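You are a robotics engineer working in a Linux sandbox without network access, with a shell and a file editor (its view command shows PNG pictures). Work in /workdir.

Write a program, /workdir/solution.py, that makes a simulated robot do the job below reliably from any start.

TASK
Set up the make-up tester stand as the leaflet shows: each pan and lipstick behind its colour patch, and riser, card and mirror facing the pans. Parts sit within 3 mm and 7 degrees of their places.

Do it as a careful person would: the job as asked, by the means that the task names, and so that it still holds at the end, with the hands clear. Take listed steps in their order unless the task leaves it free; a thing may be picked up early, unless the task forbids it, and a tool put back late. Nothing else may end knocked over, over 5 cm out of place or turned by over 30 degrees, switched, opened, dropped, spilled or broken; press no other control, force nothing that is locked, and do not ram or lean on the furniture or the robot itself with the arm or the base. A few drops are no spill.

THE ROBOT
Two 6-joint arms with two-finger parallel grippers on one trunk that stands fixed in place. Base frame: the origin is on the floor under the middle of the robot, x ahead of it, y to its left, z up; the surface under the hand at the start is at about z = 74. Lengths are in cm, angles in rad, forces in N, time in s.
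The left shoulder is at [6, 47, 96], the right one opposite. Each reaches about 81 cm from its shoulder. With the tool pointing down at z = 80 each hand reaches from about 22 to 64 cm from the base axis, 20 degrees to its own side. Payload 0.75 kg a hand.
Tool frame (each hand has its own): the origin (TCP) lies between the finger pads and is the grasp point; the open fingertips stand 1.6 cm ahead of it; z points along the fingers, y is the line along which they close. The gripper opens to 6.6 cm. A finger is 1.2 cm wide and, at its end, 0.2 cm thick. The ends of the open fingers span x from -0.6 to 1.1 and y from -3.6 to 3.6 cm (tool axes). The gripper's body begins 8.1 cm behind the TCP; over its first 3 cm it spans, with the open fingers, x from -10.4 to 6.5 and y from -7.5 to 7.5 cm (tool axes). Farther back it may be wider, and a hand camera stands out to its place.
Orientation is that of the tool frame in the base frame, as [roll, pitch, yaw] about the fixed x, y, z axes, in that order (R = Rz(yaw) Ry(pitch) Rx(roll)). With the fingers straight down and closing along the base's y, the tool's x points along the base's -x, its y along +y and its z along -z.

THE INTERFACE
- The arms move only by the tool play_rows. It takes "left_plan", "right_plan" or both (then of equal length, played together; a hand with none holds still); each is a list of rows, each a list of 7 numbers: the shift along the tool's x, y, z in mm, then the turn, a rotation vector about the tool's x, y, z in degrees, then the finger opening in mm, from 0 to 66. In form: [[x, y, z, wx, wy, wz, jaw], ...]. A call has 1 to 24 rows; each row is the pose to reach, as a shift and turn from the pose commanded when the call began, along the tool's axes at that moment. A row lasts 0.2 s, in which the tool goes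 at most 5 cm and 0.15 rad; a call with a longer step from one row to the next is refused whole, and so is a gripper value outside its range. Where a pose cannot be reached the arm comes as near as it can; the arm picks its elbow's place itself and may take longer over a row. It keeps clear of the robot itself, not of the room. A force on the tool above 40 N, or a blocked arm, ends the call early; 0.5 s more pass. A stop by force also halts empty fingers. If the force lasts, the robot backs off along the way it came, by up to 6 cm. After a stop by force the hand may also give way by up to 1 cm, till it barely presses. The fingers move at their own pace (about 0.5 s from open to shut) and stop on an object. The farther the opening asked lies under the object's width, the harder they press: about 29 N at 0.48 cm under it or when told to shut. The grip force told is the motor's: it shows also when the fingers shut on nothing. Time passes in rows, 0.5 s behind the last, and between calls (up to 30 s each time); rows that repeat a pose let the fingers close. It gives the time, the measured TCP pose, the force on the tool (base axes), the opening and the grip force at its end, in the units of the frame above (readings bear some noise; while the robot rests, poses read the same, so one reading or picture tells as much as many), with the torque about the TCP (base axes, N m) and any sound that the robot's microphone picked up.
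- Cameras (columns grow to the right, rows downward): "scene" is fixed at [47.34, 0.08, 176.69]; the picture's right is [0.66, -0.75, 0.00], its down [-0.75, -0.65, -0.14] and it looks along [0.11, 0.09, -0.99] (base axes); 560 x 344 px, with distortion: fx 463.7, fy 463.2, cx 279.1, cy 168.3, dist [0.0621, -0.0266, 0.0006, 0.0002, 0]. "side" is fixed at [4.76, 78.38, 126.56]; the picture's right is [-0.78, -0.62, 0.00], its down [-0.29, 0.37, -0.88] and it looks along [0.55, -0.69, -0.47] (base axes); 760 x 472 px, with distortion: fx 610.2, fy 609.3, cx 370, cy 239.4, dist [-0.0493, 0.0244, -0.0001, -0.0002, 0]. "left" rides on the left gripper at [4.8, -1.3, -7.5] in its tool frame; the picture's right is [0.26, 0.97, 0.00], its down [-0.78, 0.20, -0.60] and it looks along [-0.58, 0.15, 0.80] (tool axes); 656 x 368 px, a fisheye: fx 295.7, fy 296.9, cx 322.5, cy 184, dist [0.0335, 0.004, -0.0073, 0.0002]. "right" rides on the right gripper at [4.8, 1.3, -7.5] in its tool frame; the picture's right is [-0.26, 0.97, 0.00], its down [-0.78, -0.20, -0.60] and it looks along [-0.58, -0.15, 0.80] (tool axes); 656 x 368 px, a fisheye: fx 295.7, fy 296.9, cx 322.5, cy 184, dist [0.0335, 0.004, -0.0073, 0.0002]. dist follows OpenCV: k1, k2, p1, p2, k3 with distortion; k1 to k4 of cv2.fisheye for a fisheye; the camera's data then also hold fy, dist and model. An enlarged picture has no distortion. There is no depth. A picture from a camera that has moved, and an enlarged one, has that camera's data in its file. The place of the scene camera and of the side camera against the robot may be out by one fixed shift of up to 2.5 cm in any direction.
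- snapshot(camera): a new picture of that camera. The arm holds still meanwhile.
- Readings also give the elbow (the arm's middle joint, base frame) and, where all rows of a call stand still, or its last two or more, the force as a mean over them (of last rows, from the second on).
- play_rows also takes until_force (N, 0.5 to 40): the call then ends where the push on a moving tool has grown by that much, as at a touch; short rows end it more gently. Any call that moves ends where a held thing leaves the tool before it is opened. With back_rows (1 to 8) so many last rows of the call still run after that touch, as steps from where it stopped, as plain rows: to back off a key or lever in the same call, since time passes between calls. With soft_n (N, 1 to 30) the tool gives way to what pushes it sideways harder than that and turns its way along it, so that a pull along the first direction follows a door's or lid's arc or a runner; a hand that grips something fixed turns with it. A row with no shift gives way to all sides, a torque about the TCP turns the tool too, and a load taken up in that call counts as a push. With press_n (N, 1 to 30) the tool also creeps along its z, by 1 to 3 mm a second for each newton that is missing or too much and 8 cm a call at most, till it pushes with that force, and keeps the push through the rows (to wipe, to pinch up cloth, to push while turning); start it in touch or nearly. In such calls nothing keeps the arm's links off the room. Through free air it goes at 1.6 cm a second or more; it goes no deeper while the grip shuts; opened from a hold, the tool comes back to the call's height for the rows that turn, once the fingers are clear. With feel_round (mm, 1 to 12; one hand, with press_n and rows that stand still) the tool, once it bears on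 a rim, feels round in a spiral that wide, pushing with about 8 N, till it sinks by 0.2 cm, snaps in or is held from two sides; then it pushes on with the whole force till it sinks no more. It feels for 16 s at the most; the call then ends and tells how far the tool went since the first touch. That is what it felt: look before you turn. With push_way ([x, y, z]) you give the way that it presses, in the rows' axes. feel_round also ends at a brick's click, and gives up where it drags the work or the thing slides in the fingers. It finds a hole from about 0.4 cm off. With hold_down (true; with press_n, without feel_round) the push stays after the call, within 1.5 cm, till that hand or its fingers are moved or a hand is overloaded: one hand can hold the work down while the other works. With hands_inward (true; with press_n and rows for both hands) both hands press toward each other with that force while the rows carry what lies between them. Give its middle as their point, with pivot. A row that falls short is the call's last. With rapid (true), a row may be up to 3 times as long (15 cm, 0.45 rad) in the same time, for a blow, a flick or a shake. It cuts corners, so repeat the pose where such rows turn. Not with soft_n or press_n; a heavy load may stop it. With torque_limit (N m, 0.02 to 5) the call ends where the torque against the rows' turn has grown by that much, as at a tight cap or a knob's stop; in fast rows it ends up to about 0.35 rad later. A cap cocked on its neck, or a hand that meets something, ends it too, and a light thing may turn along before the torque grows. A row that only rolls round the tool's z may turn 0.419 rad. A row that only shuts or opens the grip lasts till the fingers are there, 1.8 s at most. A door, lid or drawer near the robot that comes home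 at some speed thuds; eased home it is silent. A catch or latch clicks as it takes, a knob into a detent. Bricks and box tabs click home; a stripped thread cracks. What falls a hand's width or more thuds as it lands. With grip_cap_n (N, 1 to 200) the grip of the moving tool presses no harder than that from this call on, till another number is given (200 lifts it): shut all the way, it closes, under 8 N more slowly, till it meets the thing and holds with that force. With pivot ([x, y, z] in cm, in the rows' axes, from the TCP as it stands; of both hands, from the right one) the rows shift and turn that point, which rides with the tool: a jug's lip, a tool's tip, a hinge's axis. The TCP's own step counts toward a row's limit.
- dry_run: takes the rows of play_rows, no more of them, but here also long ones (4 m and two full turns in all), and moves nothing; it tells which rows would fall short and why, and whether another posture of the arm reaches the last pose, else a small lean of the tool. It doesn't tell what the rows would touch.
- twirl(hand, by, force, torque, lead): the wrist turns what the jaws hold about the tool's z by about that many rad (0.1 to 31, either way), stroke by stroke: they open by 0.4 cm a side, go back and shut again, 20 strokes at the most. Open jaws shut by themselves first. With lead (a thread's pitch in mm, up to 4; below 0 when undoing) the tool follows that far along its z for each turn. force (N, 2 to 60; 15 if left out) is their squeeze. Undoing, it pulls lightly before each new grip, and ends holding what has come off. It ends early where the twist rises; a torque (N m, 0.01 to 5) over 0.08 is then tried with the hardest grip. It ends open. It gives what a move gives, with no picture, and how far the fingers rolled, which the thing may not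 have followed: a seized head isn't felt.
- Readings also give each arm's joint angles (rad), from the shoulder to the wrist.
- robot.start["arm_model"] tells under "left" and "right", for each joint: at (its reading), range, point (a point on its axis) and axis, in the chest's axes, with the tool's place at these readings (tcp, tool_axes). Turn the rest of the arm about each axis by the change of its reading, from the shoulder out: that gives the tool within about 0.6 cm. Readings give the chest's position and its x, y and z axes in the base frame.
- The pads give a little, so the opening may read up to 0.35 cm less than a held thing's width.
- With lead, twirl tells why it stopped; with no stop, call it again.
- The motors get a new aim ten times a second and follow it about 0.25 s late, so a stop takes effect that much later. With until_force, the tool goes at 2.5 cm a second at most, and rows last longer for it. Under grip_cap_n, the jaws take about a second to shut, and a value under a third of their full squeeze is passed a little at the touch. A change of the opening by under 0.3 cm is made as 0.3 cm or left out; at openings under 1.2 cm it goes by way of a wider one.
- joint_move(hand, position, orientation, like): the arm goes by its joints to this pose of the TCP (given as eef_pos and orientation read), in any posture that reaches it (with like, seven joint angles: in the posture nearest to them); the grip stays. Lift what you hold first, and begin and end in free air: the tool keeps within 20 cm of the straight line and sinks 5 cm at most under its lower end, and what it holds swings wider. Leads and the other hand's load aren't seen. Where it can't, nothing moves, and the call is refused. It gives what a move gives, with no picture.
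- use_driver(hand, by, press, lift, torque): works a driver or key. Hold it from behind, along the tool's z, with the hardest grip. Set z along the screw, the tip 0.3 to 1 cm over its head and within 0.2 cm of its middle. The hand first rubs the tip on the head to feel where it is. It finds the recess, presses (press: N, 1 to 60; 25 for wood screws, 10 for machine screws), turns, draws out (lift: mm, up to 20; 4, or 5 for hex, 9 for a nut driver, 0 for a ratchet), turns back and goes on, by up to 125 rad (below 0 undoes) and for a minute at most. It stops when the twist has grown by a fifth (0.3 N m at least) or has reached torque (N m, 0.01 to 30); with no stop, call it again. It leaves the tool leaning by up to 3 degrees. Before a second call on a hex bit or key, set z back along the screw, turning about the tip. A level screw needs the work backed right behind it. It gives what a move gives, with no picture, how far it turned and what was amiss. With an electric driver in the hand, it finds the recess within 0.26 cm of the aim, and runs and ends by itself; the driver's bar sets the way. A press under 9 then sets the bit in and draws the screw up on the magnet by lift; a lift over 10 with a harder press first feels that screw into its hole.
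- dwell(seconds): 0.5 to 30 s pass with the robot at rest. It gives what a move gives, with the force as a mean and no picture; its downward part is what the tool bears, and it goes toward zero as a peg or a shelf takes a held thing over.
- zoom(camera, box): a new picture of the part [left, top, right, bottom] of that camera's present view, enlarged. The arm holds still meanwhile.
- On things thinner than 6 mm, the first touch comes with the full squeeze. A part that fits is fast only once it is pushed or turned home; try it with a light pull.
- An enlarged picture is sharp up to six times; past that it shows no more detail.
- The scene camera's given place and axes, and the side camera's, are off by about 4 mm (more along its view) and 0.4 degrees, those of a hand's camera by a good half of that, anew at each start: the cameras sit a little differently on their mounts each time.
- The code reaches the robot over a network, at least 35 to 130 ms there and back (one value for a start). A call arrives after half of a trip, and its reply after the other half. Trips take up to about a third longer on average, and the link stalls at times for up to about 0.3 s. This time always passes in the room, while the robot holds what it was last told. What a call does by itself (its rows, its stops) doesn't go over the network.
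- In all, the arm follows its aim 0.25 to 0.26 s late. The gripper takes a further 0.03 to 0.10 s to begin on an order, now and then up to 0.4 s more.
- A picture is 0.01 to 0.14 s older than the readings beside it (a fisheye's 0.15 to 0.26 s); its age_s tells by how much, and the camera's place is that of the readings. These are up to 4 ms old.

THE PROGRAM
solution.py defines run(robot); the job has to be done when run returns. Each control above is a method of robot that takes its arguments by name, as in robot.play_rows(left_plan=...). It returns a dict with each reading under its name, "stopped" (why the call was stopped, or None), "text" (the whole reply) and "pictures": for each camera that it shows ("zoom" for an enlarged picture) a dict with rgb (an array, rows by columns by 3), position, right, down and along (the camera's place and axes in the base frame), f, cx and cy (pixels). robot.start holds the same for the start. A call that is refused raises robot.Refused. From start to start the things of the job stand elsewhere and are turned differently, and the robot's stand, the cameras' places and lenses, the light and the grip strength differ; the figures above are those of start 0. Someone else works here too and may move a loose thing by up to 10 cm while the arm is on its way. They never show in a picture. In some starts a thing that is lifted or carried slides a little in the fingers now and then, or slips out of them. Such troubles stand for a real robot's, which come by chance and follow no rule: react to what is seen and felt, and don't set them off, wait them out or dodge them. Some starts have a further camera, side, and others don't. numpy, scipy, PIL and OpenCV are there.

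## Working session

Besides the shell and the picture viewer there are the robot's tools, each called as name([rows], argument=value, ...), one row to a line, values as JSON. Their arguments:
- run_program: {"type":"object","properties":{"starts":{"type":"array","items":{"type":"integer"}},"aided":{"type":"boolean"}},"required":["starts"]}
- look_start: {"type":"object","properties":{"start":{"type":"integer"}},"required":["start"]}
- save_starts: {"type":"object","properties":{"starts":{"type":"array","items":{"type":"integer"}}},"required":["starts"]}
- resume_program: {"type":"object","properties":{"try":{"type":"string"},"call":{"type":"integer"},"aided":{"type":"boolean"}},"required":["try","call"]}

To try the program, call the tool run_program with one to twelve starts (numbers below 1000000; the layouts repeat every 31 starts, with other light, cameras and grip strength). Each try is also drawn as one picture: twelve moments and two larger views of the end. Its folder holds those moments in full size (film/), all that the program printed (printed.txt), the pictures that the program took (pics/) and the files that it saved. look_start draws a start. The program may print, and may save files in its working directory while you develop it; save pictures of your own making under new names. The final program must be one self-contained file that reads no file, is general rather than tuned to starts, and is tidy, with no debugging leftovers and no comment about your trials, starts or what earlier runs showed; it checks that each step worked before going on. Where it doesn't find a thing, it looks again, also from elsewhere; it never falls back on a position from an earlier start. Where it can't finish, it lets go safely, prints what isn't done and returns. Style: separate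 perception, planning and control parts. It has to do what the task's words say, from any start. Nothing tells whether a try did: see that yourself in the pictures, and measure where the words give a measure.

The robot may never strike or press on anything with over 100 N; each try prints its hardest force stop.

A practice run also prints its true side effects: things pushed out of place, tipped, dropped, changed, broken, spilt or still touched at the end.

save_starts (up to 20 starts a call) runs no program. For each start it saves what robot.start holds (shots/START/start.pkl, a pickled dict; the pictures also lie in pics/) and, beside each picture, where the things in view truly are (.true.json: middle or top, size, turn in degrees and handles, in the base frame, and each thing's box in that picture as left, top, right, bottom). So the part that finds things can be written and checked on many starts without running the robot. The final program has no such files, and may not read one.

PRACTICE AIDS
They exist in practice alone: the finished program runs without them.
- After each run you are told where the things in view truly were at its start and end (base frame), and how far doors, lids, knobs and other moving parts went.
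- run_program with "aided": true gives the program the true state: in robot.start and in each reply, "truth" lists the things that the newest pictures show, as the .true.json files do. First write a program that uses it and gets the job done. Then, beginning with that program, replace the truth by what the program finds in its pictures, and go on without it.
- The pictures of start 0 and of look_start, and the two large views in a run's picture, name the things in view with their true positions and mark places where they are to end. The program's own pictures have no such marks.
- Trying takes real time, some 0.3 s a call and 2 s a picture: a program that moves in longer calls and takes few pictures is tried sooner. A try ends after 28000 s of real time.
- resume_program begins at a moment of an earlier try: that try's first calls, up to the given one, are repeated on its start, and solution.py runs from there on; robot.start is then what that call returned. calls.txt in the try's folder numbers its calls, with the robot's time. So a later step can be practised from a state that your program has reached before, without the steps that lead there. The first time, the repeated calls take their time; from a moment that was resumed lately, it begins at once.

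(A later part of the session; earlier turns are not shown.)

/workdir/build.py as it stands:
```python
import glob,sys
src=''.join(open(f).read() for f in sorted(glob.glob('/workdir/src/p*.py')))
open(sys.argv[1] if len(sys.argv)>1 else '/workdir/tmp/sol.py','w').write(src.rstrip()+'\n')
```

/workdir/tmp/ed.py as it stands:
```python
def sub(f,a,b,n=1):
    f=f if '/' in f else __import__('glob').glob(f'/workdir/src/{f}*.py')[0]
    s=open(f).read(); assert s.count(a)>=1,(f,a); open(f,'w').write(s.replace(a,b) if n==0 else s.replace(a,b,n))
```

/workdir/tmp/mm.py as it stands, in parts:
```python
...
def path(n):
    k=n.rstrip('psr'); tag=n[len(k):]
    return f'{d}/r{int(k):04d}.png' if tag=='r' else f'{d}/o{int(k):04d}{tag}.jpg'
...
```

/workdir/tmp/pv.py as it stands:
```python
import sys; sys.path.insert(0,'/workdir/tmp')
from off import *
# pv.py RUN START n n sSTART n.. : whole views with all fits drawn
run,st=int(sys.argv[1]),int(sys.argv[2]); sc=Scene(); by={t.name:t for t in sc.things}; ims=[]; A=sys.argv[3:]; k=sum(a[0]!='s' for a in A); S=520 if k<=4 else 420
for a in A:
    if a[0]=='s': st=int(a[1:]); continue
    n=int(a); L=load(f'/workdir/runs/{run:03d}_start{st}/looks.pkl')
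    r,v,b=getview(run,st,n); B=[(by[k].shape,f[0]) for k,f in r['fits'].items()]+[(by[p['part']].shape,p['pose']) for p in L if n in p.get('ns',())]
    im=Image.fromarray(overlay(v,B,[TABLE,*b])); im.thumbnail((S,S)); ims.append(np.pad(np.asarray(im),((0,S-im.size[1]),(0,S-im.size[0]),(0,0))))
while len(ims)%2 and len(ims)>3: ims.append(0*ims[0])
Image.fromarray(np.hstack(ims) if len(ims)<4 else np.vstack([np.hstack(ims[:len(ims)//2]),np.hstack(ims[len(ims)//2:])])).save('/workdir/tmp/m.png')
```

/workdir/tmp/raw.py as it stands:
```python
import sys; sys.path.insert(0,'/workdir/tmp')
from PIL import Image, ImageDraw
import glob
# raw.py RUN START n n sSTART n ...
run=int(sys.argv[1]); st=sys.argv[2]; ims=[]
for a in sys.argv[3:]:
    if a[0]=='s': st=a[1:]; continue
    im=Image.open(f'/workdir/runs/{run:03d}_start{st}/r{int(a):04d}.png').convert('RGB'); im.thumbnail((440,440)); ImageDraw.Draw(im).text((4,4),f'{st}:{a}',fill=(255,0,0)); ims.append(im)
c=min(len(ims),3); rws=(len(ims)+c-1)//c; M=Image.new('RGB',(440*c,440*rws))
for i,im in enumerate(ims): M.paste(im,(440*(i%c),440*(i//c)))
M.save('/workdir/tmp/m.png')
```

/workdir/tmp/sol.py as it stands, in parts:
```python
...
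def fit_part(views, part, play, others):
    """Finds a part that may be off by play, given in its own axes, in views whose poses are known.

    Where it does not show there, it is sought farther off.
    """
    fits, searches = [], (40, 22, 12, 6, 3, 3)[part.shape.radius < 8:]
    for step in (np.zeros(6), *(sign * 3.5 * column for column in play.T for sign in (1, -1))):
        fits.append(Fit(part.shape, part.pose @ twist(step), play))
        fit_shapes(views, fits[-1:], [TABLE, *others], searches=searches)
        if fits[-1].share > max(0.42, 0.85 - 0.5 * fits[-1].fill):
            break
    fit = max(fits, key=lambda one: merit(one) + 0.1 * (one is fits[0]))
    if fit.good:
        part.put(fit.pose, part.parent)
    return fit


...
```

run_program(starts=[63,68,71,74,75,78,79,80,81,82,83,87])

```text
start 63: the program ran to its end; ended at 101 s after 36 calls; force stops 0; side effects: ts green is still touched; ts green does not stay where it was left; picture: runs/021_start63/film.png
truly, at the start (base frame, cm): white tester base middle [56.1, 13.4, 76.1], turned -90.0 degrees; black lipstick riser middle [41.3, 12.0, 75.4], turned -110.0 degrees; blue eyeshadow pan middle [41.5, 29.7, 74.7], turned -98.0 degrees; grey eyeshadow pan middle [43.1, 35.0, 74.7], turned 95.0 degrees; brown eyeshadow pan middle [39.9, 24.0, 74.7], turned -75.0 degrees; pink eyeshadow pan middle [47.7, 32.7, 74.7], turned -88.0 degrees; orange eyeshadow pan middle [54.0, 33.6, 74.7], turned -97.0 degrees; green eyeshadow pan middle [47.4, 40.3, 74.7], turned -100.0 degrees; gold eyeshadow pan middle [60.2, 31.1, 74.7], turned -123.0 degrees; purple eyeshadow pan middle [63.1, 38.5, 74.7], turned -68.0 degrees; orange tester lipstick middle [40.4, 0.3, 77.7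], turned -50.0 degrees; purple tester lipstick middle [44.5, -15.2, 77.7], turned -109.0 degrees; red tester lipstick middle [44.9, -0.7, 77.7], turned -77.0 degrees; pink tester lipstick middle [39.5, -10.0, 77.7], turned -59.0 degrees; big blusher brush middle [55.5, -8.7, 80.9], turned -82.0 degrees; slim eyeshadow brush middle [56.1, -13.2, 80.7], turned -82.0 degrees
truly, at the end (base frame, cm): white tester base middle [56.1, 13.4, 76.1], turned -90.0 degrees; black lipstick riser middle [41.3, 12.0, 75.4], turned -110.0 degrees; blue eyeshadow pan middle [41.5, 29.7, 74.7], turned -98.0 degrees; grey eyeshadow pan middle [43.1, 35.0, 74.7], turned 95.0 degrees; brown eyeshadow pan middle [39.9, 24.0, 74.7], turned -75.0 degrees; pink eyeshadow pan middle [47.7, 32.7, 74.7], turned -88.0 degrees; orange eyeshadow pan middle [54.0, 33.6, 74.7], turned -97.0 degrees; green eyeshadow pan middle [55.2, 11.0, 78.5], turned -179.0 degrees; gold eyeshadow pan middle [60.2, 31.1, 74.7], turned -123.0 degrees; purple eyeshadow pan middle [63.1, 38.5, 74.7], turned -68.0 degrees; orange tester lipstick middle [40.4, 0.3, 77.7], turned -50.0 degrees; purple tester lipstick middle [44.5, -15.2, 77.7], turned -109.0 degrees; red tester lipstick middle [44.9, -0.7, 77.7], turned -77.0 degrees; pink tester lipstick middle [39.5, -10.0, 77.7], turned -59.0 degrees; big blusher brush middle [55.5, -8.7, 80.9], turned -82.0 degrees; slim eyeshadow brush middle [56.1, -13.2, 80.7], turned -82.0 degrees
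36 calls 175s cpu 30 {'zoom': 18, 'nzoom': 13, 'play_rows': 52, 'nplay_rows': 23} TypeError: slice indices must be integers or None or have an __index__ method

start 68: the program ran to its end; ended at 95 s after 32 calls; force stops 0; side effects: ts green is still touched; ts green does not stay where it was left; picture: runs/021_start68/film.png
truly, at the start (base frame, cm): white tester base middle [55.6, 12.8, 76.1], turned -91.0 degrees; black lipstick riser middle [39.3, 18.9, 75.4], turned -93.0 degrees; blue eyeshadow pan middle [44.8, 28.4, 74.7], turned -97.0 degrees; grey eyeshadow pan middle [50.9, 45.5, 74.7], turned -99.0 degrees; brown eyeshadow pan middle [50.1, 31.9, 74.7], turned -54.0 degrees; pink eyeshadow pan middle [45.5, 38.7, 74.7], turned -92.0 degrees; orange eyeshadow pan middle [57.5, 28.7, 74.7], turned -89.0 degrees; green eyeshadow pan middle [54.4, 39.4, 74.7], turned 31.0 degrees; gold eyeshadow pan middle [62.4, 29.6, 74.7], turned -91.0 degrees; purple eyeshadow pan middle [69.1, 40.5, 74.7], turned -101.0 degrees; orange tester lipstick middle [41.4, 3.9, 77.7], turned -55.0 degrees; purple tester lipstick middle [39.9, -11.8, 77.7], turned -132.0 degrees; red tester lipstick middle [52.9, -11.4, 77.7], turned -77.0 degrees; pink tester lipstick middle [46.4, -12.5, 77.7], turned -69.0 degrees; big blusher brush middle [58.4, -8.9, 80.9], turned -93.0 degrees; slim eyeshadow brush middle [58.1, -13.4, 80.7], turned -93.0 degrees
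truly, at the end (base frame, cm): white tester base middle [55.6, 12.8, 76.1], turned -91.0 degrees; black lipstick riser middle [39.3, 18.9, 75.4], turned -93.0 degrees; blue eyeshadow pan middle [44.8, 28.4, 74.7], turned -97.0 degrees; grey eyeshadow pan middle [50.9, 45.5, 74.7], turned -99.0 degrees; brown eyeshadow pan middle [50.1, 31.9, 74.7], turned -54.0 degrees; pink eyeshadow pan middle [45.5, 38.7, 74.7], turned -92.0 degrees; orange eyeshadow pan middle [57.5, 28.7, 74.7], turned -89.0 degrees; green eyeshadow pan middle [54.9, 10.3, 78.8], turned -1.0 degrees; gold eyeshadow pan middle [62.4, 29.6, 74.7], turned -91.0 degrees; purple eyeshadow pan middle [69.1, 40.5, 74.7], turned -101.0 degrees; orange tester lipstick middle [41.4, 3.9, 77.7], turned -55.0 degrees; purple tester lipstick middle [39.9, -11.8, 77.7], turned -132.0 degrees; red tester lipstick middle [52.9, -11.4, 77.7], turned -77.0 degrees; pink tester lipstick middle [46.4, -12.5, 77.7], turned -69.0 degrees; big blusher brush middle [58.4, -8.9, 80.9], turned -93.0 degrees; slim eyeshadow brush middle [58.1, -13.4, 80.7], turned -93.0 degrees
32 calls 186s cpu 31 {'zoom': 20, 'nzoom': 12, 'play_rows': 57, 'nplay_rows': 20} TypeError: slice indices must be integers or None or have an __index__ method

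start 71: the program ran to its end; ended at 102 s after 33 calls; force stops 0; side effects: ts green is still touched; ts green does not stay where it was left; picture: runs/021_start71/film.png
truly, at the start (base frame, cm): white tester base middle [56.8, 13.0, 76.1], turned -91.0 degrees; black lipstick riser middle [41.2, 16.1, 75.4], turned -72.0 degrees; blue eyeshadow pan middle [39.8, 32.4, 74.7], turned -93.0 degrees; grey eyeshadow pan middle [51.5, 45.5, 74.7], turned -96.0 degrees; brown eyeshadow pan middle [45.3, 29.6, 74.7], turned -71.0 degrees; pink eyeshadow pan middle [40.1, 38.7, 74.7], turned -64.0 degrees; orange eyeshadow pan middle [51.4, 29.3, 74.7], turned -116.0 degrees; green eyeshadow pan middle [57.1, 32.8, 74.7], turned -76.0 degrees; gold eyeshadow pan middle [62.6, 29.8, 74.7], turned -85.0 degrees; purple eyeshadow pan middle [60.2, 43.4, 74.7], turned -176.0 degrees; orange tester lipstick middle [41.8, 0.9, 77.7], turned 14.0 degrees; purple tester lipstick middle [41.9, -13.7, 77.7], turned 34.0 degrees; red tester lipstick middle [62.2, -7.2, 77.7], turned -111.0 degrees; pink tester lipstick middle [50.4, -11.6, 77.7], turned -88.0 degrees; big blusher brush middle [56.4, -9.8, 80.9], turned -89.0 degrees; slim eyeshadow brush middle [56.5, -14.3, 80.7], turned -89.0 degrees
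truly, at the end (base frame, cm): white tester base middle [56.8, 13.0, 76.1], turned -91.0 degrees; black lipstick riser middle [41.2, 16.1, 75.4], turned -72.0 degrees; blue eyeshadow pan middle [39.8, 32.4, 74.7], turned -93.0 degrees; grey eyeshadow pan middle [51.5, 45.5, 74.7], turned -96.0 degrees; brown eyeshadow pan middle [45.3, 29.6, 74.7], turned -71.0 degrees; pink eyeshadow pan middle [40.1, 38.7, 74.7], turned -64.0 degrees; orange eyeshadow pan middle [51.4, 29.3, 74.7], turned -116.0 degrees; green eyeshadow pan middle [55.7, 10.7, 78.3], turned -1.0 degrees; gold eyeshadow pan middle [62.6, 29.8, 74.7], turned -85.0 degrees; purple eyeshadow pan middle [60.2, 43.4, 74.7], turned -176.0 degrees; orange tester lipstick middle [41.8, 0.9, 77.7], turned 14.0 degrees; purple tester lipstick middle [41.9, -13.7, 77.7], turned 34.0 degrees; red tester lipstick middle [62.2, -7.2, 77.7], turned -111.0 degrees; pink tester lipstick middle [50.4, -11.6, 77.7], turned -88.0 degrees; big blusher brush middle [56.4, -9.8, 80.9], turned -89.0 degrees; slim eyeshadow brush middle [56.5, -14.3, 80.7], turned -89.0 degrees
33 calls 199s cpu 38 {'zoom': 20, 'nzoom': 13, 'play_rows': 51, 'nplay_rows': 20} TypeError: slice indices must be integers or None or have an __index__ method

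start 74: the program ran to its end; ended at 94 s after 32 calls; force stops 0; side effects: ts green is still touched; picture: runs/021_start74/film.png
truly, at the start (base frame, cm): white tester base middle [50.1, 14.3, 76.1], turned -95.0 degrees; black lipstick riser middle [34.0, 17.5, 75.4], turned -86.0 degrees; blue eyeshadow pan middle [34.8, 31.3, 74.7], turned -70.0 degrees; grey eyeshadow pan middle [38.5, 39.9, 74.7], turned -177.0 degrees; brown eyeshadow pan middle [43.7, 32.2, 74.7], turned -100.0 degrees; pink eyeshadow pan middle [45.4, 38.0, 74.7], turned -73.0 degrees; orange eyeshadow pan middle [52.4, 30.4, 74.7], turned 54.0 degrees; green eyeshadow pan middle [51.7, 39.8, 74.7], turned -66.0 degrees; gold eyeshadow pan middle [57.7, 30.9, 74.7], turned -102.0 degrees; purple eyeshadow pan middle [57.4, 39.5, 74.7], turned -93.0 degrees; orange tester lipstick middle [36.0, -6.3, 77.7], turned -96.0 degrees; purple tester lipstick middle [39.6, -2.8, 77.7], turned -91.0 degrees; red tester lipstick middle [52.0, -2.7, 77.7], turned -115.0 degrees; pink tester lipstick middle [40.6, -12.1, 77.7], turned -97.0 degrees; big blusher brush middle [52.2, -10.3, 80.9], turned -106.0 degrees; slim eyeshadow brush middle [50.9, -14.6, 80.7], turned -106.0 degrees
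truly, at the end (base frame, cm): white tester base middle [50.1, 14.3, 76.1], turned -95.0 degrees; black lipstick riser middle [34.0, 17.5, 75.4], turned -86.0 degrees; blue eyeshadow pan middle [34.8, 31.3, 74.7], turned -70.0 degrees; grey eyeshadow pan middle [38.5, 39.9, 74.7], turned -177.0 degrees; brown eyeshadow pan middle [43.7, 32.2, 74.7], turned -100.0 degrees; pink eyeshadow pan middle [45.4, 38.0, 74.7], turned -73.0 degrees; orange eyeshadow pan middle [52.4, 30.4, 74.7], turned 54.0 degrees; green eyeshadow pan middle [48.7, 12.1, 78.4], turned 174.0 degrees; gold eyeshadow pan middle [57.7, 30.9, 74.7], turned -102.0 degrees; purple eyeshadow pan middle [57.4, 39.5, 74.7], turned -93.0 degrees; orange tester lipstick middle [36.0, -6.3, 77.7], turned -96.0 degrees; purple tester lipstick middle [39.6, -2.8, 77.7], turned -91.0 degrees; red tester lipstick middle [52.0, -2.7, 77.7], turned -115.0 degrees; pink tester lipstick middle [40.6, -12.1, 77.7], turned -97.0 degrees; big blusher brush middle [52.2, -10.3, 80.9], turned -106.0 degrees; slim eyeshadow brush middle [50.9, -14.6, 80.7], turned -106.0 degrees
32 calls 150s cpu 29 {'zoom': 17, 'nzoom': 11, 'play_rows': 56, 'nplay_rows': 21} TypeError: slice indices must be integers or None or have an __index__ method

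start 75: the program ran to its end; ended at 129 s after 46 calls; force stops 0; side effects: ts green is still touched; ts green does not stay where it was left; picture: runs/021_start75/film.png
truly, at the start (base frame, cm): white tester base middle [51.6, 15.3, 76.1], turned -91.0 degrees; black lipstick riser middle [38.4, 17.5, 75.4], turned -80.0 degrees; blue eyeshadow pan middle [34.5, 32.3, 74.7], turned -95.0 degrees; grey eyeshadow pan middle [36.4, 42.7, 74.7], turned -107.0 degrees; brown eyeshadow pan middle [39.9, 33.2, 74.7], turned -63.0 degrees; pink eyeshadow pan middle [41.7, 42.5, 74.7], turned -100.0 degrees; orange eyeshadow pan middle [46.4, 32.6, 74.7], turned -123.0 degrees; green eyeshadow pan middle [46.9, 40.6, 74.7], turned -72.0 degrees; gold eyeshadow pan middle [55.1, 30.9, 74.7], turned -87.0 degrees; purple eyeshadow pan middle [57.6, 35.7, 74.7], turned -86.0 degrees; orange tester lipstick middle [36.4, -1.6, 77.7], turned -113.0 degrees; purple tester lipstick middle [38.1, -8.5, 77.7], turned 152.0 degrees; red tester lipstick middle [42.3, -4.9, 77.7], turned -84.0 degrees; pink tester lipstick middle [37.6, -13.3, 77.7], turned 93.0 degrees; big blusher brush middle [49.5, -8.8, 80.9], turned -92.0 degrees; slim eyeshadow brush middle [49.3, -13.3, 80.7], turned -92.0 degrees
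truly, at the end (base frame, cm): white tester base middle [51.6, 15.3, 76.1], turned -91.0 degrees; black lipstick riser middle [38.4, 17.5, 75.4], turned -80.0 degrees; blue eyeshadow pan middle [34.5, 32.3, 74.7], turned -95.0 degrees; grey eyeshadow pan middle [36.4, 42.7, 74.7], turned -107.0 degrees; brown eyeshadow pan middle [39.9, 33.2, 74.7], turned -63.0 degrees; pink eyeshadow pan middle [41.7, 42.5, 74.7], turned -100.0 degrees; orange eyeshadow pan middle [46.4, 32.6, 74.7], turned -123.0 degrees; green eyeshadow pan middle [50.2, 12.9, 78.2], turned 180.0 degrees; gold eyeshadow pan middle [55.1, 30.9, 74.7], turned -87.0 degrees; purple eyeshadow pan middle [57.6, 35.7, 74.7], turned -86.0 degrees; orange tester lipstick middle [36.4, -1.6, 77.7], turned -113.0 degrees; purple tester lipstick middle [38.1, -8.5, 77.7], turned 152.0 degrees; red tester lipstick middle [42.3, -4.9, 77.7], turned -84.0 degrees; pink tester lipstick middle [37.6, -13.3, 77.7], turned 93.0 degrees; big blusher brush middle [49.5, -8.8, 80.9], turned -92.0 degrees; slim eyeshadow brush middle [49.3, -13.3, 80.7], turned -92.0 degrees
46 calls 195s cpu 33 {'zoom': 22, 'nzoom': 16, 'play_rows': 69, 'nplay_rows': 30} TypeError: slice indices must be integers or None or have an __index__ method

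start 78: the program ran to its end; ended at 163 s after 54 calls; force stops 0; side effects: ts green is still touched; ts green does not stay where it was left; picture: runs/021_start78/film.png
truly, at the start (base frame, cm): white tester base middle [56.2, 11.5, 76.1], turned -88.0 degrees; black lipstick riser middle [41.4, 8.6, 75.4], turned 107.0 degrees; blue eyeshadow pan middle [47.4, 27.4, 74.7], turned -90.0 degrees; grey eyeshadow pan middle [53.4, 44.4, 74.7], turned -69.0 degrees; brown eyeshadow pan middle [53.3, 27.3, 74.7], turned -88.0 degrees; pink eyeshadow pan middle [40.9, 28.3, 74.7], turned -116.0 degrees; orange eyeshadow pan middle [52.5, 33.8, 74.7], turned -92.0 degrees; green eyeshadow pan middle [47.0, 33.6, 74.7], turned -80.0 degrees; gold eyeshadow pan middle [59.2, 32.3, 74.7], turned 123.0 degrees; purple eyeshadow pan middle [62.7, 37.6, 74.7], turned -62.0 degrees; orange tester lipstick middle [43.2, -4.8, 77.7], turned -84.0 degrees; purple tester lipstick middle [42.9, -16.7, 77.7], turned -74.0 degrees; red tester lipstick middle [52.1, -6.5, 77.7], turned -87.0 degrees; pink tester lipstick middle [49.1, -14.5, 77.7], turned -84.0 degrees; big blusher brush middle [57.0, -10.2, 80.9], turned -86.0 degrees; slim eyeshadow brush middle [57.3, -14.7, 80.7], turned -86.0 degrees
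truly, at the end (base frame, cm): white tester base middle [56.2, 11.5, 76.1], turned -88.0 degrees; black lipstick riser middle [41.4, 8.6, 75.4], turned 107.0 degrees; blue eyeshadow pan middle [47.4, 27.4, 74.7], turned -90.0 degrees; grey eyeshadow pan middle [53.4, 44.4, 74.7], turned -69.0 degrees; brown eyeshadow pan middle [53.3, 27.3, 74.7], turned -88.0 degrees; pink eyeshadow pan middle [40.9, 28.3, 74.7], turned -116.0 degrees; orange eyeshadow pan middle [52.5, 33.8, 74.7], turned -92.0 degrees; green eyeshadow pan middle [55.1, 9.0, 78.9], turned 3.0 degrees; gold eyeshadow pan middle [59.2, 32.3, 74.7], turned 123.0 degrees; purple eyeshadow pan middle [62.7, 37.6, 74.7], turned -62.0 degrees; orange tester lipstick middle [43.2, -4.8, 77.7], turned -84.0 degrees; purple tester lipstick middle [42.9, -16.7, 77.7], turned -74.0 degrees; red tester lipstick middle [52.1, -6.5, 77.7], turned -87.0 degrees; pink tester lipstick middle [49.1, -14.5, 77.7], turned -84.0 degrees; big blusher brush middle [57.0, -10.2, 80.9], turned -86.0 degrees; slim eyeshadow brush middle [57.3, -14.7, 80.7], turned -86.0 degrees
54 calls 257s cpu 57 {'zoom': 26, 'nzoom': 20, 'play_rows': 83, 'nplay_rows': 34} TypeError: slice indices must be integers or None or have an __index__ method

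start 79: the program ran to its end; ended at 105 s after 35 calls; force stops 0; side effects: ts green is still touched; ts green does not stay where it was left; picture: runs/021_start79/film.png
truly, at the start (base frame, cm): white tester base middle [55.9, 14.1, 76.1], turned -91.0 degrees; black lipstick riser middle [41.2, 13.7, 75.4], turned -96.0 degrees; blue eyeshadow pan middle [39.9, 30.3, 74.7], turned -109.0 degrees; grey eyeshadow pan middle [54.9, 44.9, 74.7], turned -103.0 degrees; brown eyeshadow pan middle [48.0, 30.9, 74.7], turned -99.0 degrees; pink eyeshadow pan middle [48.4, 37.9, 74.7], turned -66.0 degrees; orange eyeshadow pan middle [54.9, 30.5, 74.7], turned -104.0 degrees; green eyeshadow pan middle [42.4, 35.7, 74.7], turned -109.0 degrees; gold eyeshadow pan middle [62.8, 29.7, 74.7], turned -100.0 degrees; purple eyeshadow pan middle [60.0, 38.6, 74.7], turned 71.0 degrees; orange tester lipstick middle [40.6, -6.5, 77.7], turned -77.0 degrees; purple tester lipstick middle [56.4, -3.1, 77.7], turned 26.0 degrees; red tester lipstick middle [44.6, -0.3, 77.7], turned -108.0 degrees; pink tester lipstick middle [61.7, -8.9, 77.7], turned -69.0 degrees; big blusher brush middle [54.7, -8.7, 80.9], turned -90.0 degrees; slim eyeshadow brush middle [54.7, -13.2, 80.7], turned -90.0 degrees
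truly, at the end (base frame, cm): white tester base middle [55.9, 14.1, 76.1], turned -91.0 degrees; black lipstick riser middle [41.2, 13.7, 75.4], turned -96.0 degrees; blue eyeshadow pan middle [39.9, 30.3, 74.7], turned -109.0 degrees; grey eyeshadow pan middle [54.9, 44.9, 74.7], turned -103.0 degrees; brown eyeshadow pan middle [48.0, 30.9, 74.7], turned -99.0 degrees; pink eyeshadow pan middle [48.4, 37.9, 74.7], turned -66.0 degrees; orange eyeshadow pan middle [54.9, 30.5, 74.7], turned -104.0 degrees; green eyeshadow pan middle [54.6, 11.7, 78.6], turned 179.0 degrees; gold eyeshadow pan middle [62.8, 29.7, 74.7], turned -100.0 degrees; purple eyeshadow pan middle [60.0, 38.6, 74.7], turned 71.0 degrees; orange tester lipstick middle [40.6, -6.5, 77.7], turned -77.0 degrees; purple tester lipstick middle [56.4, -3.1, 77.7], turned 26.0 degrees; red tester lipstick middle [44.6, -0.3, 77.7], turned -108.0 degrees; pink tester lipstick middle [61.7, -8.9, 77.7], turned -69.0 degrees; big blusher brush middle [54.7, -8.7, 80.9], turned -90.0 degrees; slim eyeshadow brush middle [54.7, -13.2, 80.7], turned -90.0 degrees
35 calls 187s cpu 33 {'zoom': 18, 'nzoom': 13, 'play_rows': 54, 'nplay_rows': 22} TypeError: slice indices must be integers or None or have an __index__ method

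start 80: the program ran to its end; ended at 155 s after 53 calls; force stops 0; side effects: ts green is still touched; ts green does not stay where it was left; picture: runs/021_start80/film.png
truly, at the start (base frame, cm): white tester base middle [51.2, 11.9, 76.1], turned -86.0 degrees; black lipstick riser middle [37.7, 20.6, 75.4], turned -84.0 degrees; blue eyeshadow pan middle [37.6, 32.4, 74.7], turned -90.0 degrees; grey eyeshadow pan middle [44.4, 45.6, 74.7], turned -154.0 degrees; brown eyeshadow pan middle [43.3, 28.4, 74.7], turned 173.0 degrees; pink eyeshadow pan middle [44.1, 33.6, 74.7], turned 73.0 degrees; orange eyeshadow pan middle [49.3, 31.7, 74.7], turned -105.0 degrees; green eyeshadow pan middle [37.9, 38.3, 74.7], turned -51.0 degrees; gold eyeshadow pan middle [56.3, 32.2, 74.7], turned -113.0 degrees; purple eyeshadow pan middle [48.6, 39.7, 74.7], turned -97.0 degrees; orange tester lipstick middle [37.0, -1.5, 77.7], turned -101.0 degrees; purple tester lipstick middle [42.4, -16.9, 77.7], turned -107.0 degrees; red tester lipstick middle [34.5, 4.8, 77.7], turned -83.0 degrees; pink tester lipstick middle [39.2, -6.4, 77.7], turned -70.0 degrees; big blusher brush middle [49.4, -5.2, 80.9], turned -77.0 degrees; slim eyeshadow brush middle [50.4, -9.6, 80.7], turned -77.0 degrees
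truly, at the end (base frame, cm): white tester base middle [51.2, 11.9, 76.1], turned -86.0 degrees; black lipstick riser middle [37.7, 20.6, 75.4], turned -84.0 degrees; blue eyeshadow pan middle [37.6, 32.4, 74.7], turned -90.0 degrees; grey eyeshadow pan middle [44.4, 45.6, 74.7], turned -154.0 degrees; brown eyeshadow pan middle [43.3, 28.4, 74.7], turned 173.0 degrees; pink eyeshadow pan middle [44.1, 33.6, 74.7], turned 73.0 degrees; orange eyeshadow pan middle [49.3, 31.7, 74.7], turned -105.0 degrees; green eyeshadow pan middle [50.4, 9.3, 78.6], turned 94.0 degrees; gold eyeshadow pan middle [56.3, 32.2, 74.7], turned -113.0 degrees; purple eyeshadow pan middle [48.6, 39.7, 74.7], turned -97.0 degrees; orange tester lipstick middle [37.0, -1.5, 77.7], turned -101.0 degrees; purple tester lipstick middle [42.4, -16.9, 77.7], turned -107.0 degrees; red tester lipstick middle [34.5, 4.8, 77.7], turned -83.0 degrees; pink tester lipstick middle [39.2, -6.4, 77.7], turned -70.0 degrees; big blusher brush middle [49.4, -5.2, 80.9], turned -77.0 degrees; slim eyeshadow brush middle [50.4, -9.6, 80.7], turned -77.0 degrees
53 calls 239s cpu 41 {'zoom': 25, 'nzoom': 19, 'play_rows': 83, 'nplay_rows': 34} TypeError: slice indices must be integers or None or have an __index__ method

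start 81: the program ran to its end; ended at 122 s after 42 calls; force stops 0; side effects: ts green is still touched; ts green does not stay where it was left; picture: runs/021_start81/film.png
truly, at the start (base frame, cm): white tester base middle [56.2, 15.4, 76.1], turned -91.0 degrees; black lipstick riser middle [40.6, 19.4, 75.4], turned -86.0 degrees; blue eyeshadow pan middle [44.1, 33.0, 74.7], turned 154.0 degrees; grey eyeshadow pan middle [44.0, 41.1, 74.7], turned -122.0 degrees; brown eyeshadow pan middle [50.2, 33.2, 74.7], turned 25.0 degrees; pink eyeshadow pan middle [53.7, 42.9, 74.7], turned -171.0 degrees; orange eyeshadow pan middle [57.5, 31.4, 74.7], turned -100.0 degrees; green eyeshadow pan middle [52.3, 38.0, 74.7], turned -86.0 degrees; gold eyeshadow pan middle [62.2, 32.4, 74.7], turned -97.0 degrees; purple eyeshadow pan middle [62.1, 40.8, 74.7], turned -100.0 degrees; orange tester lipstick middle [52.3, -5.4, 77.7], turned -62.0 degrees; purple tester lipstick middle [43.1, -5.2, 77.7], turned -122.0 degrees; red tester lipstick middle [45.6, -0.8, 77.7], turned -102.0 degrees; pink tester lipstick middle [49.2, -11.9, 77.7], turned 99.0 degrees; big blusher brush middle [58.9, -5.1, 80.9], turned -96.0 degrees; slim eyeshadow brush middle [58.4, -9.6, 80.7], turned -96.0 degrees
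truly, at the end (base frame, cm): white tester base middle [56.2, 15.4, 76.1], turned -91.0 degrees; black lipstick riser middle [40.6, 19.4, 75.4], turned -86.0 degrees; blue eyeshadow pan middle [44.1, 33.0, 74.7], turned 154.0 degrees; grey eyeshadow pan middle [44.0, 41.1, 74.7], turned -122.0 degrees; brown eyeshadow pan middle [50.2, 33.2, 74.7], turned 25.0 degrees; pink eyeshadow pan middle [53.7, 42.9, 74.7], turned -171.0 degrees; orange eyeshadow pan middle [57.5, 31.4, 74.7], turned -100.0 degrees; green eyeshadow pan middle [55.4, 13.0, 78.6], turned 178.0 degrees; gold eyeshadow pan middle [62.2, 32.4, 74.7], turned -97.0 degrees; purple eyeshadow pan middle [62.1, 40.8, 74.7], turned -100.0 degrees; orange tester lipstick middle [52.3, -5.4, 77.7], turned -62.0 degrees; purple tester lipstick middle [43.1, -5.2, 77.7], turned -122.0 degrees; red tester lipstick middle [45.6, -0.8, 77.7], turned -102.0 degrees; pink tester lipstick middle [49.2, -11.9, 77.7], turned 99.0 degrees; big blusher brush middle [58.9, -5.1, 80.9], turned -96.0 degrees; slim eyeshadow brush middle [58.4, -9.6, 80.7], turned -96.0 degrees
42 calls 205s cpu 37 {'zoom': 22, 'nzoom': 15, 'play_rows': 65, 'nplay_rows': 27} TypeError: slice indices must be integers or None or have an __index__ method

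start 82: the program ran to its end; ended at 105 s after 34 calls; force stops 0; side effects: ts green is still touched; ts green does not stay where it was left; picture: runs/021_start82/film.png
truly, at the start (base frame, cm): white tester base middle [55.7, 20.4, 76.1], turned -90.0 degrees; black lipstick riser middle [41.2, 25.1, 75.4], turned -110.0 degrees; blue eyeshadow pan middle [44.7, 36.7, 74.7], turned -82.0 degrees; grey eyeshadow pan middle [43.0, 43.1, 74.7], turned 35.0 degrees; brown eyeshadow pan middle [49.4, 36.2, 74.7], turned -76.0 degrees; pink eyeshadow pan middle [48.9, 42.7, 74.7], turned -167.0 degrees; orange eyeshadow pan middle [54.6, 38.5, 74.7], turned -88.0 degrees; green eyeshadow pan middle [54.6, 46.3, 74.7], turned -77.0 degrees; gold eyeshadow pan middle [62.3, 36.6, 74.7], turned -99.0 degrees; purple eyeshadow pan middle [60.0, 46.7, 74.7], turned -108.0 degrees; orange tester lipstick middle [39.7, 8.1, 77.7], turned -117.0 degrees; purple tester lipstick middle [52.1, -2.5, 77.7], turned -101.0 degrees; red tester lipstick middle [38.7, 2.9, 77.7], turned -86.0 degrees; pink tester lipstick middle [48.4, -3.0, 77.7], turned -86.0 degrees; big blusher brush middle [58.7, 3.3, 80.9], turned -98.0 degrees; slim eyeshadow brush middle [58.1, -1.2, 80.7], turned -98.0 degrees
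truly, at the end (base frame, cm): white tester base middle [55.7, 20.4, 76.1], turned -90.0 degrees; black lipstick riser middle [41.2, 25.1, 75.4], turned -110.0 degrees; blue eyeshadow pan middle [44.7, 36.7, 74.7], turned -82.0 degrees; grey eyeshadow pan middle [43.0, 43.1, 74.7], turned 35.0 degrees; brown eyeshadow pan middle [49.4, 36.2, 74.7], turned -76.0 degrees; pink eyeshadow pan middle [48.9, 42.7, 74.7], turned -167.0 degrees; orange eyeshadow pan middle [54.6, 38.5, 74.7], turned -88.0 degrees; green eyeshadow pan middle [54.6, 18.1, 78.5], turned -90.0 degrees; gold eyeshadow pan middle [62.3, 36.6, 74.7], turned -99.0 degrees; purple eyeshadow pan middle [60.0, 46.7, 74.7], turned -108.0 degrees; orange tester lipstick middle [39.7, 8.1, 77.7], turned -117.0 degrees; purple tester lipstick middle [52.1, -2.5, 77.7], turned -101.0 degrees; red tester lipstick middle [38.7, 2.9, 77.7], turned -86.0 degrees; pink tester lipstick middle [48.4, -3.0, 77.7], turned -86.0 degrees; big blusher brush middle [58.7, 3.3, 80.9], turned -98.0 degrees; slim eyeshadow brush middle [58.1, -1.2, 80.7], turned -98.0 degrees
34 calls 191s cpu 35 {'zoom': 21, 'nzoom': 13, 'play_rows': 58, 'nplay_rows': 21} TypeError: slice indices must be integers or None or have an __index__ method

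start 83: the program ran to its end; ended at 97 s after 31 calls; force stops 0; side effects: ts green is still touched; ts green does not stay where it was left; picture: runs/021_start83/film.png
truly, at the start (base frame, cm): white tester base middle [53.8, 12.5, 76.1], turned -95.0 degrees; black lipstick riser middle [39.5, 13.1, 75.4], turned -92.0 degrees; blue eyeshadow pan middle [44.4, 29.5, 74.7], turned -86.0 degrees; grey eyeshadow pan middle [39.3, 28.3, 74.7], turned -100.0 degrees; brown eyeshadow pan middle [49.0, 29.6, 74.7], turned -86.0 degrees; pink eyeshadow pan middle [44.5, 36.2, 74.7], turned -86.0 degrees; orange eyeshadow pan middle [57.9, 32.1, 74.7], turned -176.0 degrees; green eyeshadow pan middle [51.9, 35.9, 74.7], turned -64.0 degrees; gold eyeshadow pan middle [63.0, 28.5, 74.7], turned -96.0 degrees; purple eyeshadow pan middle [60.5, 41.5, 74.7], turned -80.0 degrees; orange tester lipstick middle [40.3, -0.7, 77.7], turned 48.0 degrees; purple tester lipstick middle [41.9, -7.7, 77.7], turned -59.0 degrees; red tester lipstick middle [46.6, -6.3, 77.7], turned -77.0 degrees; pink tester lipstick middle [50.5, -12.4, 77.7], turned -65.0 degrees; big blusher brush middle [58.9, -6.1, 80.9], turned -98.0 degrees; slim eyeshadow brush middle [58.3, -10.6, 80.7], turned -98.0 degrees
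truly, at the end (base frame, cm): white tester base middle [53.8, 12.5, 76.1], turned -95.0 degrees; black lipstick riser middle [39.5, 13.1, 75.4], turned -92.0 degrees; blue eyeshadow pan middle [44.4, 29.5, 74.7], turned -86.0 degrees; grey eyeshadow pan middle [39.3, 28.3, 74.7], turned -100.0 degrees; brown eyeshadow pan middle [49.0, 29.6, 74.7], turned -86.0 degrees; pink eyeshadow pan middle [44.5, 36.2, 74.7], turned -86.0 degrees; orange eyeshadow pan middle [57.9, 32.1, 74.7], turned -176.0 degrees; green eyeshadow pan middle [52.8, 10.2, 78.7], turned 86.0 degrees; gold eyeshadow pan middle [63.0, 28.5, 74.7], turned -96.0 degrees; purple eyeshadow pan middle [60.5, 41.5, 74.7], turned -80.0 degrees; orange tester lipstick middle [40.3, -0.7, 77.7], turned 48.0 degrees; purple tester lipstick middle [41.9, -7.7, 77.7], turned -59.0 degrees; red tester lipstick middle [46.6, -6.3, 77.7], turned -77.0 degrees; pink tester lipstick middle [50.5, -12.4, 77.7], turned -65.0 degrees; big blusher brush middle [58.9, -6.1, 80.9], turned -98.0 degrees; slim eyeshadow brush middle [58.3, -10.6, 80.7], turned -98.0 degrees
31 calls 180s cpu 31 {'zoom': 19, 'nzoom': 11, 'play_rows': 57, 'nplay_rows': 20} TypeError: slice indices must be integers or None or have an __index__ method

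start 87: the program ran to its end; ended at 193 s after 65 calls; force stops 0; side effects: ts green is still touched; ts green does not stay where it was left; picture: runs/021_start87/film.png
truly, at the start (base frame, cm): white tester base middle [49.5, 12.2, 76.1], turned 92.0 degrees; black lipstick riser middle [36.9, 9.1, 75.4], turned -90.0 degrees; blue eyeshadow pan middle [36.4, 26.3, 74.7], turned -84.0 degrees; grey eyeshadow pan middle [34.8, 35.8, 74.7], turned 114.0 degrees; brown eyeshadow pan middle [44.3, 30.5, 74.7], turned -63.0 degrees; pink eyeshadow pan middle [54.6, 43.6, 74.7], turned -108.0 degrees; orange eyeshadow pan middle [50.1, 32.7, 74.7], turned 43.0 degrees; green eyeshadow pan middle [44.5, 42.0, 74.7], turned -73.0 degrees; gold eyeshadow pan middle [57.0, 31.1, 74.7], turned -104.0 degrees; purple eyeshadow pan middle [63.7, 39.2, 74.7], turned -74.0 degrees; orange tester lipstick middle [37.5, -6.1, 77.7], turned -87.0 degrees; purple tester lipstick middle [47.6, -4.5, 77.7], turned -89.0 degrees; red tester lipstick middle [43.5, -4.4, 77.7], turned -81.0 degrees; pink tester lipstick middle [38.0, -14.1, 77.7], turned -56.0 degrees; big blusher brush middle [51.5, -9.4, 80.9], turned -91.0 degrees; slim eyeshadow brush middle [51.4, -13.9, 80.7], turned -91.0 degrees
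truly, at the end (base frame, cm): white tester base middle [49.5, 12.2, 76.1], turned 92.0 degrees; black lipstick riser middle [36.9, 9.1, 75.4], turned -90.0 degrees; blue eyeshadow pan middle [36.4, 26.3, 74.7], turned -84.0 degrees; grey eyeshadow pan middle [34.8, 35.8, 74.7], turned 114.0 degrees; brown eyeshadow pan middle [44.3, 30.5, 74.7], turned -63.0 degrees; pink eyeshadow pan middle [54.6, 43.6, 74.7], turned -108.0 degrees; orange eyeshadow pan middle [50.1, 32.7, 74.7], turned 43.0 degrees; green eyeshadow pan middle [50.8, 15.1, 78.7], turned -87.0 degrees; gold eyeshadow pan middle [57.0, 31.1, 74.7], turned -104.0 degrees; purple eyeshadow pan middle [63.7, 39.2, 74.7], turned -74.0 degrees; orange tester lipstick middle [37.5, -6.1, 77.7], turned -87.0 degrees; purple tester lipstick middle [47.6, -4.5, 77.7], turned -89.0 degrees; red tester lipstick middle [43.5, -4.4, 77.7], turned -81.0 degrees; pink tester lipstick middle [38.0, -14.1, 77.7], turned -56.0 degrees; big blusher brush middle [51.5, -9.4, 80.9], turned -91.0 degrees; slim eyeshadow brush middle [51.4, -13.9, 80.7], turned -91.0 degrees
65 calls 258s cpu 54 {'zoom': 30, 'nzoom': 23, 'play_rows': 99, 'nplay_rows': 42} TypeError: slice indices must be integers or None or have an __index__ method
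```

```bash
cd /workdir && tail -4 runs/021_start63/log.txt; python3 - <<'EOF'
import sys; sys.path.insert(0,'/workdir/tmp')
from ed import sub
sub('p38',"fits, searches = [], (40, 22, 12, 6, 3, 3)[part.shape.radius < 8:]","fits, searches = [], (22, 12, 6, 3, 3) if part.shape.radius < 8 else (40, 22, 12, 6, 3, 3)")
EOF
python3 build.py; rm -rf runs/021_*/r0*.png runs/021_*/pics; python3 -m pyflakes tmp/sol.py 2>&1 | head
```

```text
  File "/workdir/tmp/sol.py", line 1143, in fit_part
    fits, searches = [], (40, 22, 12, 6, 3, 3)[part.shape.radius < 8:]
                         ~~~~~~~~~~~~~~~~~~~~~^^^^^^^^^^^^^^^^^^^^^^^^
TypeError: slice indices must be integers or None or have an __index__ method
python3.13: No module named pyflakes
```

run_program(starts=[87])

```text
start 87: the program ran to its end; ended at 2138 s after 1084 calls; force stops 0; side effects: ts card on the floor; picture: runs/022_start87/film.png
truly, at the start (base frame, cm): white tester base middle [49.5, 12.2, 76.1], turned 92.0 degrees; black lipstick riser middle [36.9, 9.1, 75.4], turned -90.0 degrees; blue eyeshadow pan middle [36.4, 26.3, 74.7], turned -84.0 degrees; grey eyeshadow pan middle [34.8, 35.8, 74.7], turned 114.0 degrees; brown eyeshadow pan middle [44.3, 30.5, 74.7], turned -63.0 degrees; pink eyeshadow pan middle [54.6, 43.6, 74.7], turned -108.0 degrees; orange eyeshadow pan middle [50.1, 32.7, 74.7], turned 43.0 degrees; green eyeshadow pan middle [44.5, 42.0, 74.7], turned -73.0 degrees; gold eyeshadow pan middle [57.0, 31.1, 74.7], turned -104.0 degrees; purple eyeshadow pan middle [63.7, 39.2, 74.7], turned -74.0 degrees; orange tester lipstick middle [37.5, -6.1, 77.7], turned -87.0 degrees; purple tester lipstick middle [47.6, -4.5, 77.7], turned -89.0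 degrees; red tester lipstick middle [43.5, -4.4, 77.7], turned -81.0 degrees; pink tester lipstick middle [38.0, -14.1, 77.7], turned -56.0 degrees; big blusher brush middle [51.5, -9.4, 80.9], turned -91.0 degrees; slim eyeshadow brush middle [51.4, -13.9, 80.7], turned -91.0 degrees
truly, at the end (base frame, cm): white tester base middle [49.5, 13.0, 76.1], turned 91.0 degrees; black lipstick riser middle [46.1, 9.4, 77.0], turned 91.0 degrees; blue eyeshadow pan middle [50.6, 11.5, 75.8], turned 91.0 degrees; grey eyeshadow pan middle [55.2, 3.6, 75.8], turned -179.0 degrees; brown eyeshadow pan middle [55.0, 15.5, 75.8], turned -179.0 degrees; pink eyeshadow pan middle [50.8, 3.5, 75.8], turned 91.0 degrees; orange eyeshadow pan middle [55.1, 11.5, 75.8], turned 91.0 degrees; green eyeshadow pan middle [50.5, 15.5, 75.8], turned 91.0 degrees; gold eyeshadow pan middle [55.2, 7.6, 75.8], turned -89.0 degrees; purple eyeshadow pan middle [50.7, 7.5, 75.8], turned -89.0 degrees; orange tester lipstick middle [46.0, 11.4, 80.6], turned -88.0 degrees; purple tester lipstick middle [45.9, 15.4, 80.6], turned -89.0 degrees; red tester lipstick middle [46.2, 3.5, 80.6], turned 1.0 degrees; pink tester lipstick middle [46.2, 7.4, 80.6], turned 1.0 degrees; big blusher brush middle [54.1, 19.9, 82.1], turned -142.0 degrees; slim eyeshadow brush middle [51.5, 23.3, 81.9], turned -139.0 degrees
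1084 calls 2449s cpu 447 {'zoom': 470, 'nzoom': 345, 'play_rows': 1538, 'nplay_rows': 739} Trouble: the card did not go in. | Trouble: no way was found for the card. | Trouble: the card did not go in. | Trouble: no way was found for the card. | Trouble: the card did not go in. | Trouble: no way was found for the card. | Trouble: the card did not go in. | Trouble: no way was found for the card. | Not in place: riser, card.
```

```bash
cd /workdir; awk '/^== card/,/^== purple lip/' runs/022_start87/log.txt | grep -v "found" | cut -c1-120 | head -90; awk '/^== card/,/^== purple lip/' runs/022_start87/log.txt | grep "Trouble\|cost" | cut -c1-100
```

```text
== card call 302
card cost 3.24 [('right', 60, 0.0), ('left', 0, 0.0)] 3 0
  look 306 r 0.36cm 0.5d base:0.6/0.9/610 purpleL:0.3/0.3/96 0.9s
  look 308 r 0.02cm 0.0d base:0.6/0.9/616 purpleL:0.5/0.2/87 0.9s
  look 310 r 0.05cm 0.2d base:0.7/0.9/580 0.9s
  look 318 r 0.05cm 0.5d base:0.8/0.8/462 0.6s
  part [318] 1.00/0.97/7 [-0.04 -0.01 -0.02] [-0.1  0.2  0.1]
  look 320 l 0.34cm 0.2d base:0.6/0.8/370 redL:0.4/0.4/190 mirror:0.4/0.4/284 0.7s
  part [320] 0.72/0.93/29 [-0.    0.03 -0.  ] [-0.   0.   0.1]
  look 322 l 0.12cm 0.1d base:0.6/0.7/311 redL:0.4/0.3/184 mirror:0.5/0.2/285 0.7s
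  part [322] 0.68/0.96/25 [-0. -0.  0.] [0. 0. 0.]
  look 332 l 0.18cm 0.5d base:0.9/0.8/399 mirror:0.0/0.1/53 0.7s
  look 333 r 0.20cm 0.2d base:0.8/0.8/388 0.6s
  part [332, 333] 0.92/0.99/103 [-0.44  0.1  -0.4 ] [ 0.4  0.7 -0.3]
  look 337 l 0.04cm 0.1d base:0.9/0.8/348 0.7s
  look 338 r 0.05cm 0.1d base:0.8/0.8/392 0.7s
  part [337, 338] 0.86/0.99/104 [-0.19  0.06 -0.05] [ 0.3  0.7 -0.1]
   miss [-0.1   0.06  1.38] [ 0.3  0.8 -0.3]
   sunk [0 0] [-0.41 -0.06  1.21]
   sunk [0.33 0.07] [-0.21  0.05  1.23]
   sunk [0.44 0.15] [-0.3   0.03  1.18]
   sunk [0.21 0.23] [-0.31  0.07  1.14]
   sunk [0.09 0.06] [-0.28  0.09  1.11]
   sunk [ 0.26 -0.22] [-0.28 -0.01  1.08]
   sunk [ 0.46 -0.2 ] [-0.49  0.    1.02]
  look 347 l 0.03cm 0.1d base:0.9/0.8/371 mirror:0.0/0.1/52 0.7s
  look 348 r 0.03cm 0.1d base:0.8/0.8/397 0.7s
  part [347, 348] 0.87/0.99/109 [ 0.43  0.09 -0.01] [ 0.5 -2.7  0. ]
  look 352 l 0.04cm 0.1d base:0.9/0.8/322 0.7s
  look 353 r 0.02cm 0.1d base:0.8/0.8/398 0.7s
  part [352, 353] 0.89/0.99/105 [ 0.02  0.1  -0.02] [ 0.5 -0.3 -0.2]
   miss [-0.08 -0.1   1.55] [ 0.2  0.  -0.1]
   sunk [0 0] [-0.06 -0.4   1.44]
   sunk [0.08 0.33] [ 0.02 -0.3   1.35]
   sunk [0.18 0.44] [ 0.01 -0.18  1.33]
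   sunk [-0.01  0.47] [0.02 0.1  1.34]
   sunk [-0.22  0.27] [-0.14 -0.14  1.33]
   sunk [-0.1  0.1] [-0.17 -0.28  1.32]
   sunk [0.24 0.2 ] [-0.27 -0.15  1.32]
  look 362 l 0.03cm 0.1d base:0.9/0.8/359 0.6s
  look 363 r 0.01cm 0.1d base:0.8/0.8/395 0.6s
  part [362, 363] 0.92/0.99/106 [-0.24 -0.11  0.01] [-0.5  0.9  0.2]
  look 367 l 0.03cm 0.1d base:0.9/0.8/333 0.7s
  look 368 r 0.02cm 0.1d base:0.8/0.8/401 0.6s
  part [367, 368] 0.88/0.99/101 [-0.13  0.13  0.03] [ 0.6  0.4 -0.2]
   miss [-0.13  0.02  1.49] [ 0.4  0.6 -0.2]
   sunk [0 0] [-0.16 -0.33  1.41]
   sunk [0.17 0.3 ] [-0.13  0.1   1.36]
   sunk [0.39 0.31] [-0.07  0.07  1.33]
   sunk [0.18 0.32] [-0.09  0.1   1.34]
   sunk [0.03 0.16] [-0.13 -0.03  1.37]
   sunk [ 0.13 -0.  ] [-0.16 -0.13  1.35]
   sunk [0.45 0.03] [-0.2  -0.16  1.35]
  look 377 l 0.04cm 0.1d base:0.9/0.8/387 0.7s
  look 378 r 0.01cm 0.1d base:0.8/0.8/398 0.6s
  part [377, 378] 0.91/0.99/105 [-0.2  -0.13  0.03] [-0.6  0.9  0.2]
  look 382 l 0.02cm 0.1d base:0.9/0.8/363 0.7s
  look 383 r 0.02cm 0.0d base:0.8/0.8/402 0.7s
  part [382, 383] 0.88/0.99/100 [0.28 0.12 0.06] [ 0.5 -0.8 -0.2]
   miss [ 0.27 -0.06  1.56] [ 0.5 -0.4 -0.1]
  look 388 l 0.05cm 0.0d base:0.9/0.8/337 mirror:0.4/0.6/33 0.6s
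  look 389 r 0.02cm 0.0d base:0.8/0.8/402 0.7s
  part [388, 389] 0.89/0.99/106 [-0.28 -0.03 -0.02] [-0.1  0.9  0. ]
   miss [-0.34 -0.18  1.46] [-0.4  1.   0.2]
  look 394 l 0.04cm 0.1d base:0.9/0.8/354 0.7s
  look 395 r 0.02cm 0.0d base:0.8/0.8/403 0.7s
  part [394, 395] 0.90/0.99/105 [ 0.15 -0.06  0.05] [-0.3 -0.3  0.2]
   miss [ 0.12 -0.25  1.55] [-0.8 -0.2  0.1]
   sunk [0 0] [-0.01 -0.48  1.42]
   sunk [0.04 0.33] [-0.06 -0.23  1.43]
   sunk [0.2  0.43] [-0.08 -0.15  1.42]
   sunk [0.04 0.45] [-0.12 -0.09  1.41]
   sunk [-0.11  0.26] [-0.28 -0.08  1.44]
   sunk [0.1  0.07] [-0.33 -0.21  1.44]
   sunk [0.43 0.07] [-0.36 -0.08  1.4 ]
  look 405 l 0.03cm 0.1d base:0.9/0.8/379 mirror:0.4/0.5/43 0.6s
  look 406 r 0.01cm 0.0d base:0.8/0.8/398 0.6s
  part [405, 406] 0.91/0.99/108 [-0.18 -0.04 -0.04] [-0.1  0.4  0.1]
Trouble: the card did not go in.
card cost 0.0 [('left', 1, 0.0), ('left', 1, 0.0)] 2 0
  look 409 l 0.04cm 0.0d base:0.9/0.8/409 0.6s
  look 410 r 0.01cm 0.0d base:0.8/0.8/385 0.6s
  part [409, 410] 0.93/0.99/104 [ 0.1  -0.01  0.04] [-0.1 -0.1 -0.1]
  look 414 l 0.06cm 0.1d base:0.9/0.8/364 0.6s
  look 415 r 0.02cm 0.0d base:0.8/0.8/402 0.7s
  part [414, 415] 0.87/0.99/104 [-0.02  0.17  0.01] [ 0.8 -0.1 -0.3]
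   miss [ 0.1  -0.04  1.53] [ 0.7  0.1 -0.2]
   sunk [0 0] [ 0.02 -0.27  1.48]
   sunk [0.01 0.3 ] [-0.02 -0.26  1.43]
   sunk [0.16 0.44] [-0.05 -0.16  1.41]
card cost 3.24 [('right', 60, 0.0), ('left', 0, 0.0)] 3 0
Trouble: the card did not go in.
Trouble: no way was found for the card.
card cost 0.0 [('left', 1, 0.0), ('left', 1, 0.0)] 2 0
Trouble: the card did not go in.
Trouble: no way was found for the card.
card cost 0.0 [('left', 2, 0.0), ('left', 2, 0.0)] 2 0
Trouble: the card did not go in.
Trouble: no way was found for the card.
card cost 0.0 [('left', 1, 0.0), ('left', 1, 0.0)] 2 0
Trouble: the card did not go in.
Trouble: no way was found for the card.
card cost 0.0 [('left', 1, 0.0), ('left', 1, 0.0)] 2 0
Trouble: the card did not go in.
Trouble: no way was found for the card.
card cost 1.1 [('left', 45, 0.0), ('left', 45, 0.0)] 2 0
Trouble: the fingers missed the card.
card cost 1.32 [('left', 30, 0.0), ('left', 30, 0.0)] 2 0
Trouble: the fingers missed the card.
card cost 1.31 [('left', 45, 0.0), ('left', 45, 0.0)] 2 0
Trouble: the card is not where it was.
card cost 1.0 [('left', 30, 0.0), ('left', 30, 0.0)] 2 0
Trouble: the card is not where it was.
card cost 2.57 [('left', 60, 0.0), ('left', 60, 0.0)] 2 0
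Trouble: the card is not where it was.
card cost 1.37 [('left', 45, 0.0), ('left', 45, 0.0)] 2 0
Trouble: the card is not where it was.
card cost 2.42 [('left', 45, 0.0), ('left', 45, 0.0)] 2 0
Trouble: the fingers missed the card.
Trouble: no way was found for the card.
Trouble: no way was found for the card.
Trouble: no way was found for the card.
```

```bash
cd /workdir && python3 tmp/raw.py 22 87 352 353 >/dev/null; cp tmp/m.png tmp/m1.png; python3 tmp/pv.py 22 87 352 353 >/dev/null; python3 -c "
from PIL import Image; a=Image.open('tmp/m1.png'); b=Image.open('tmp/m.png'); print(a.size,b.size)"
```

```text
(880, 440) (1040, 520)
```

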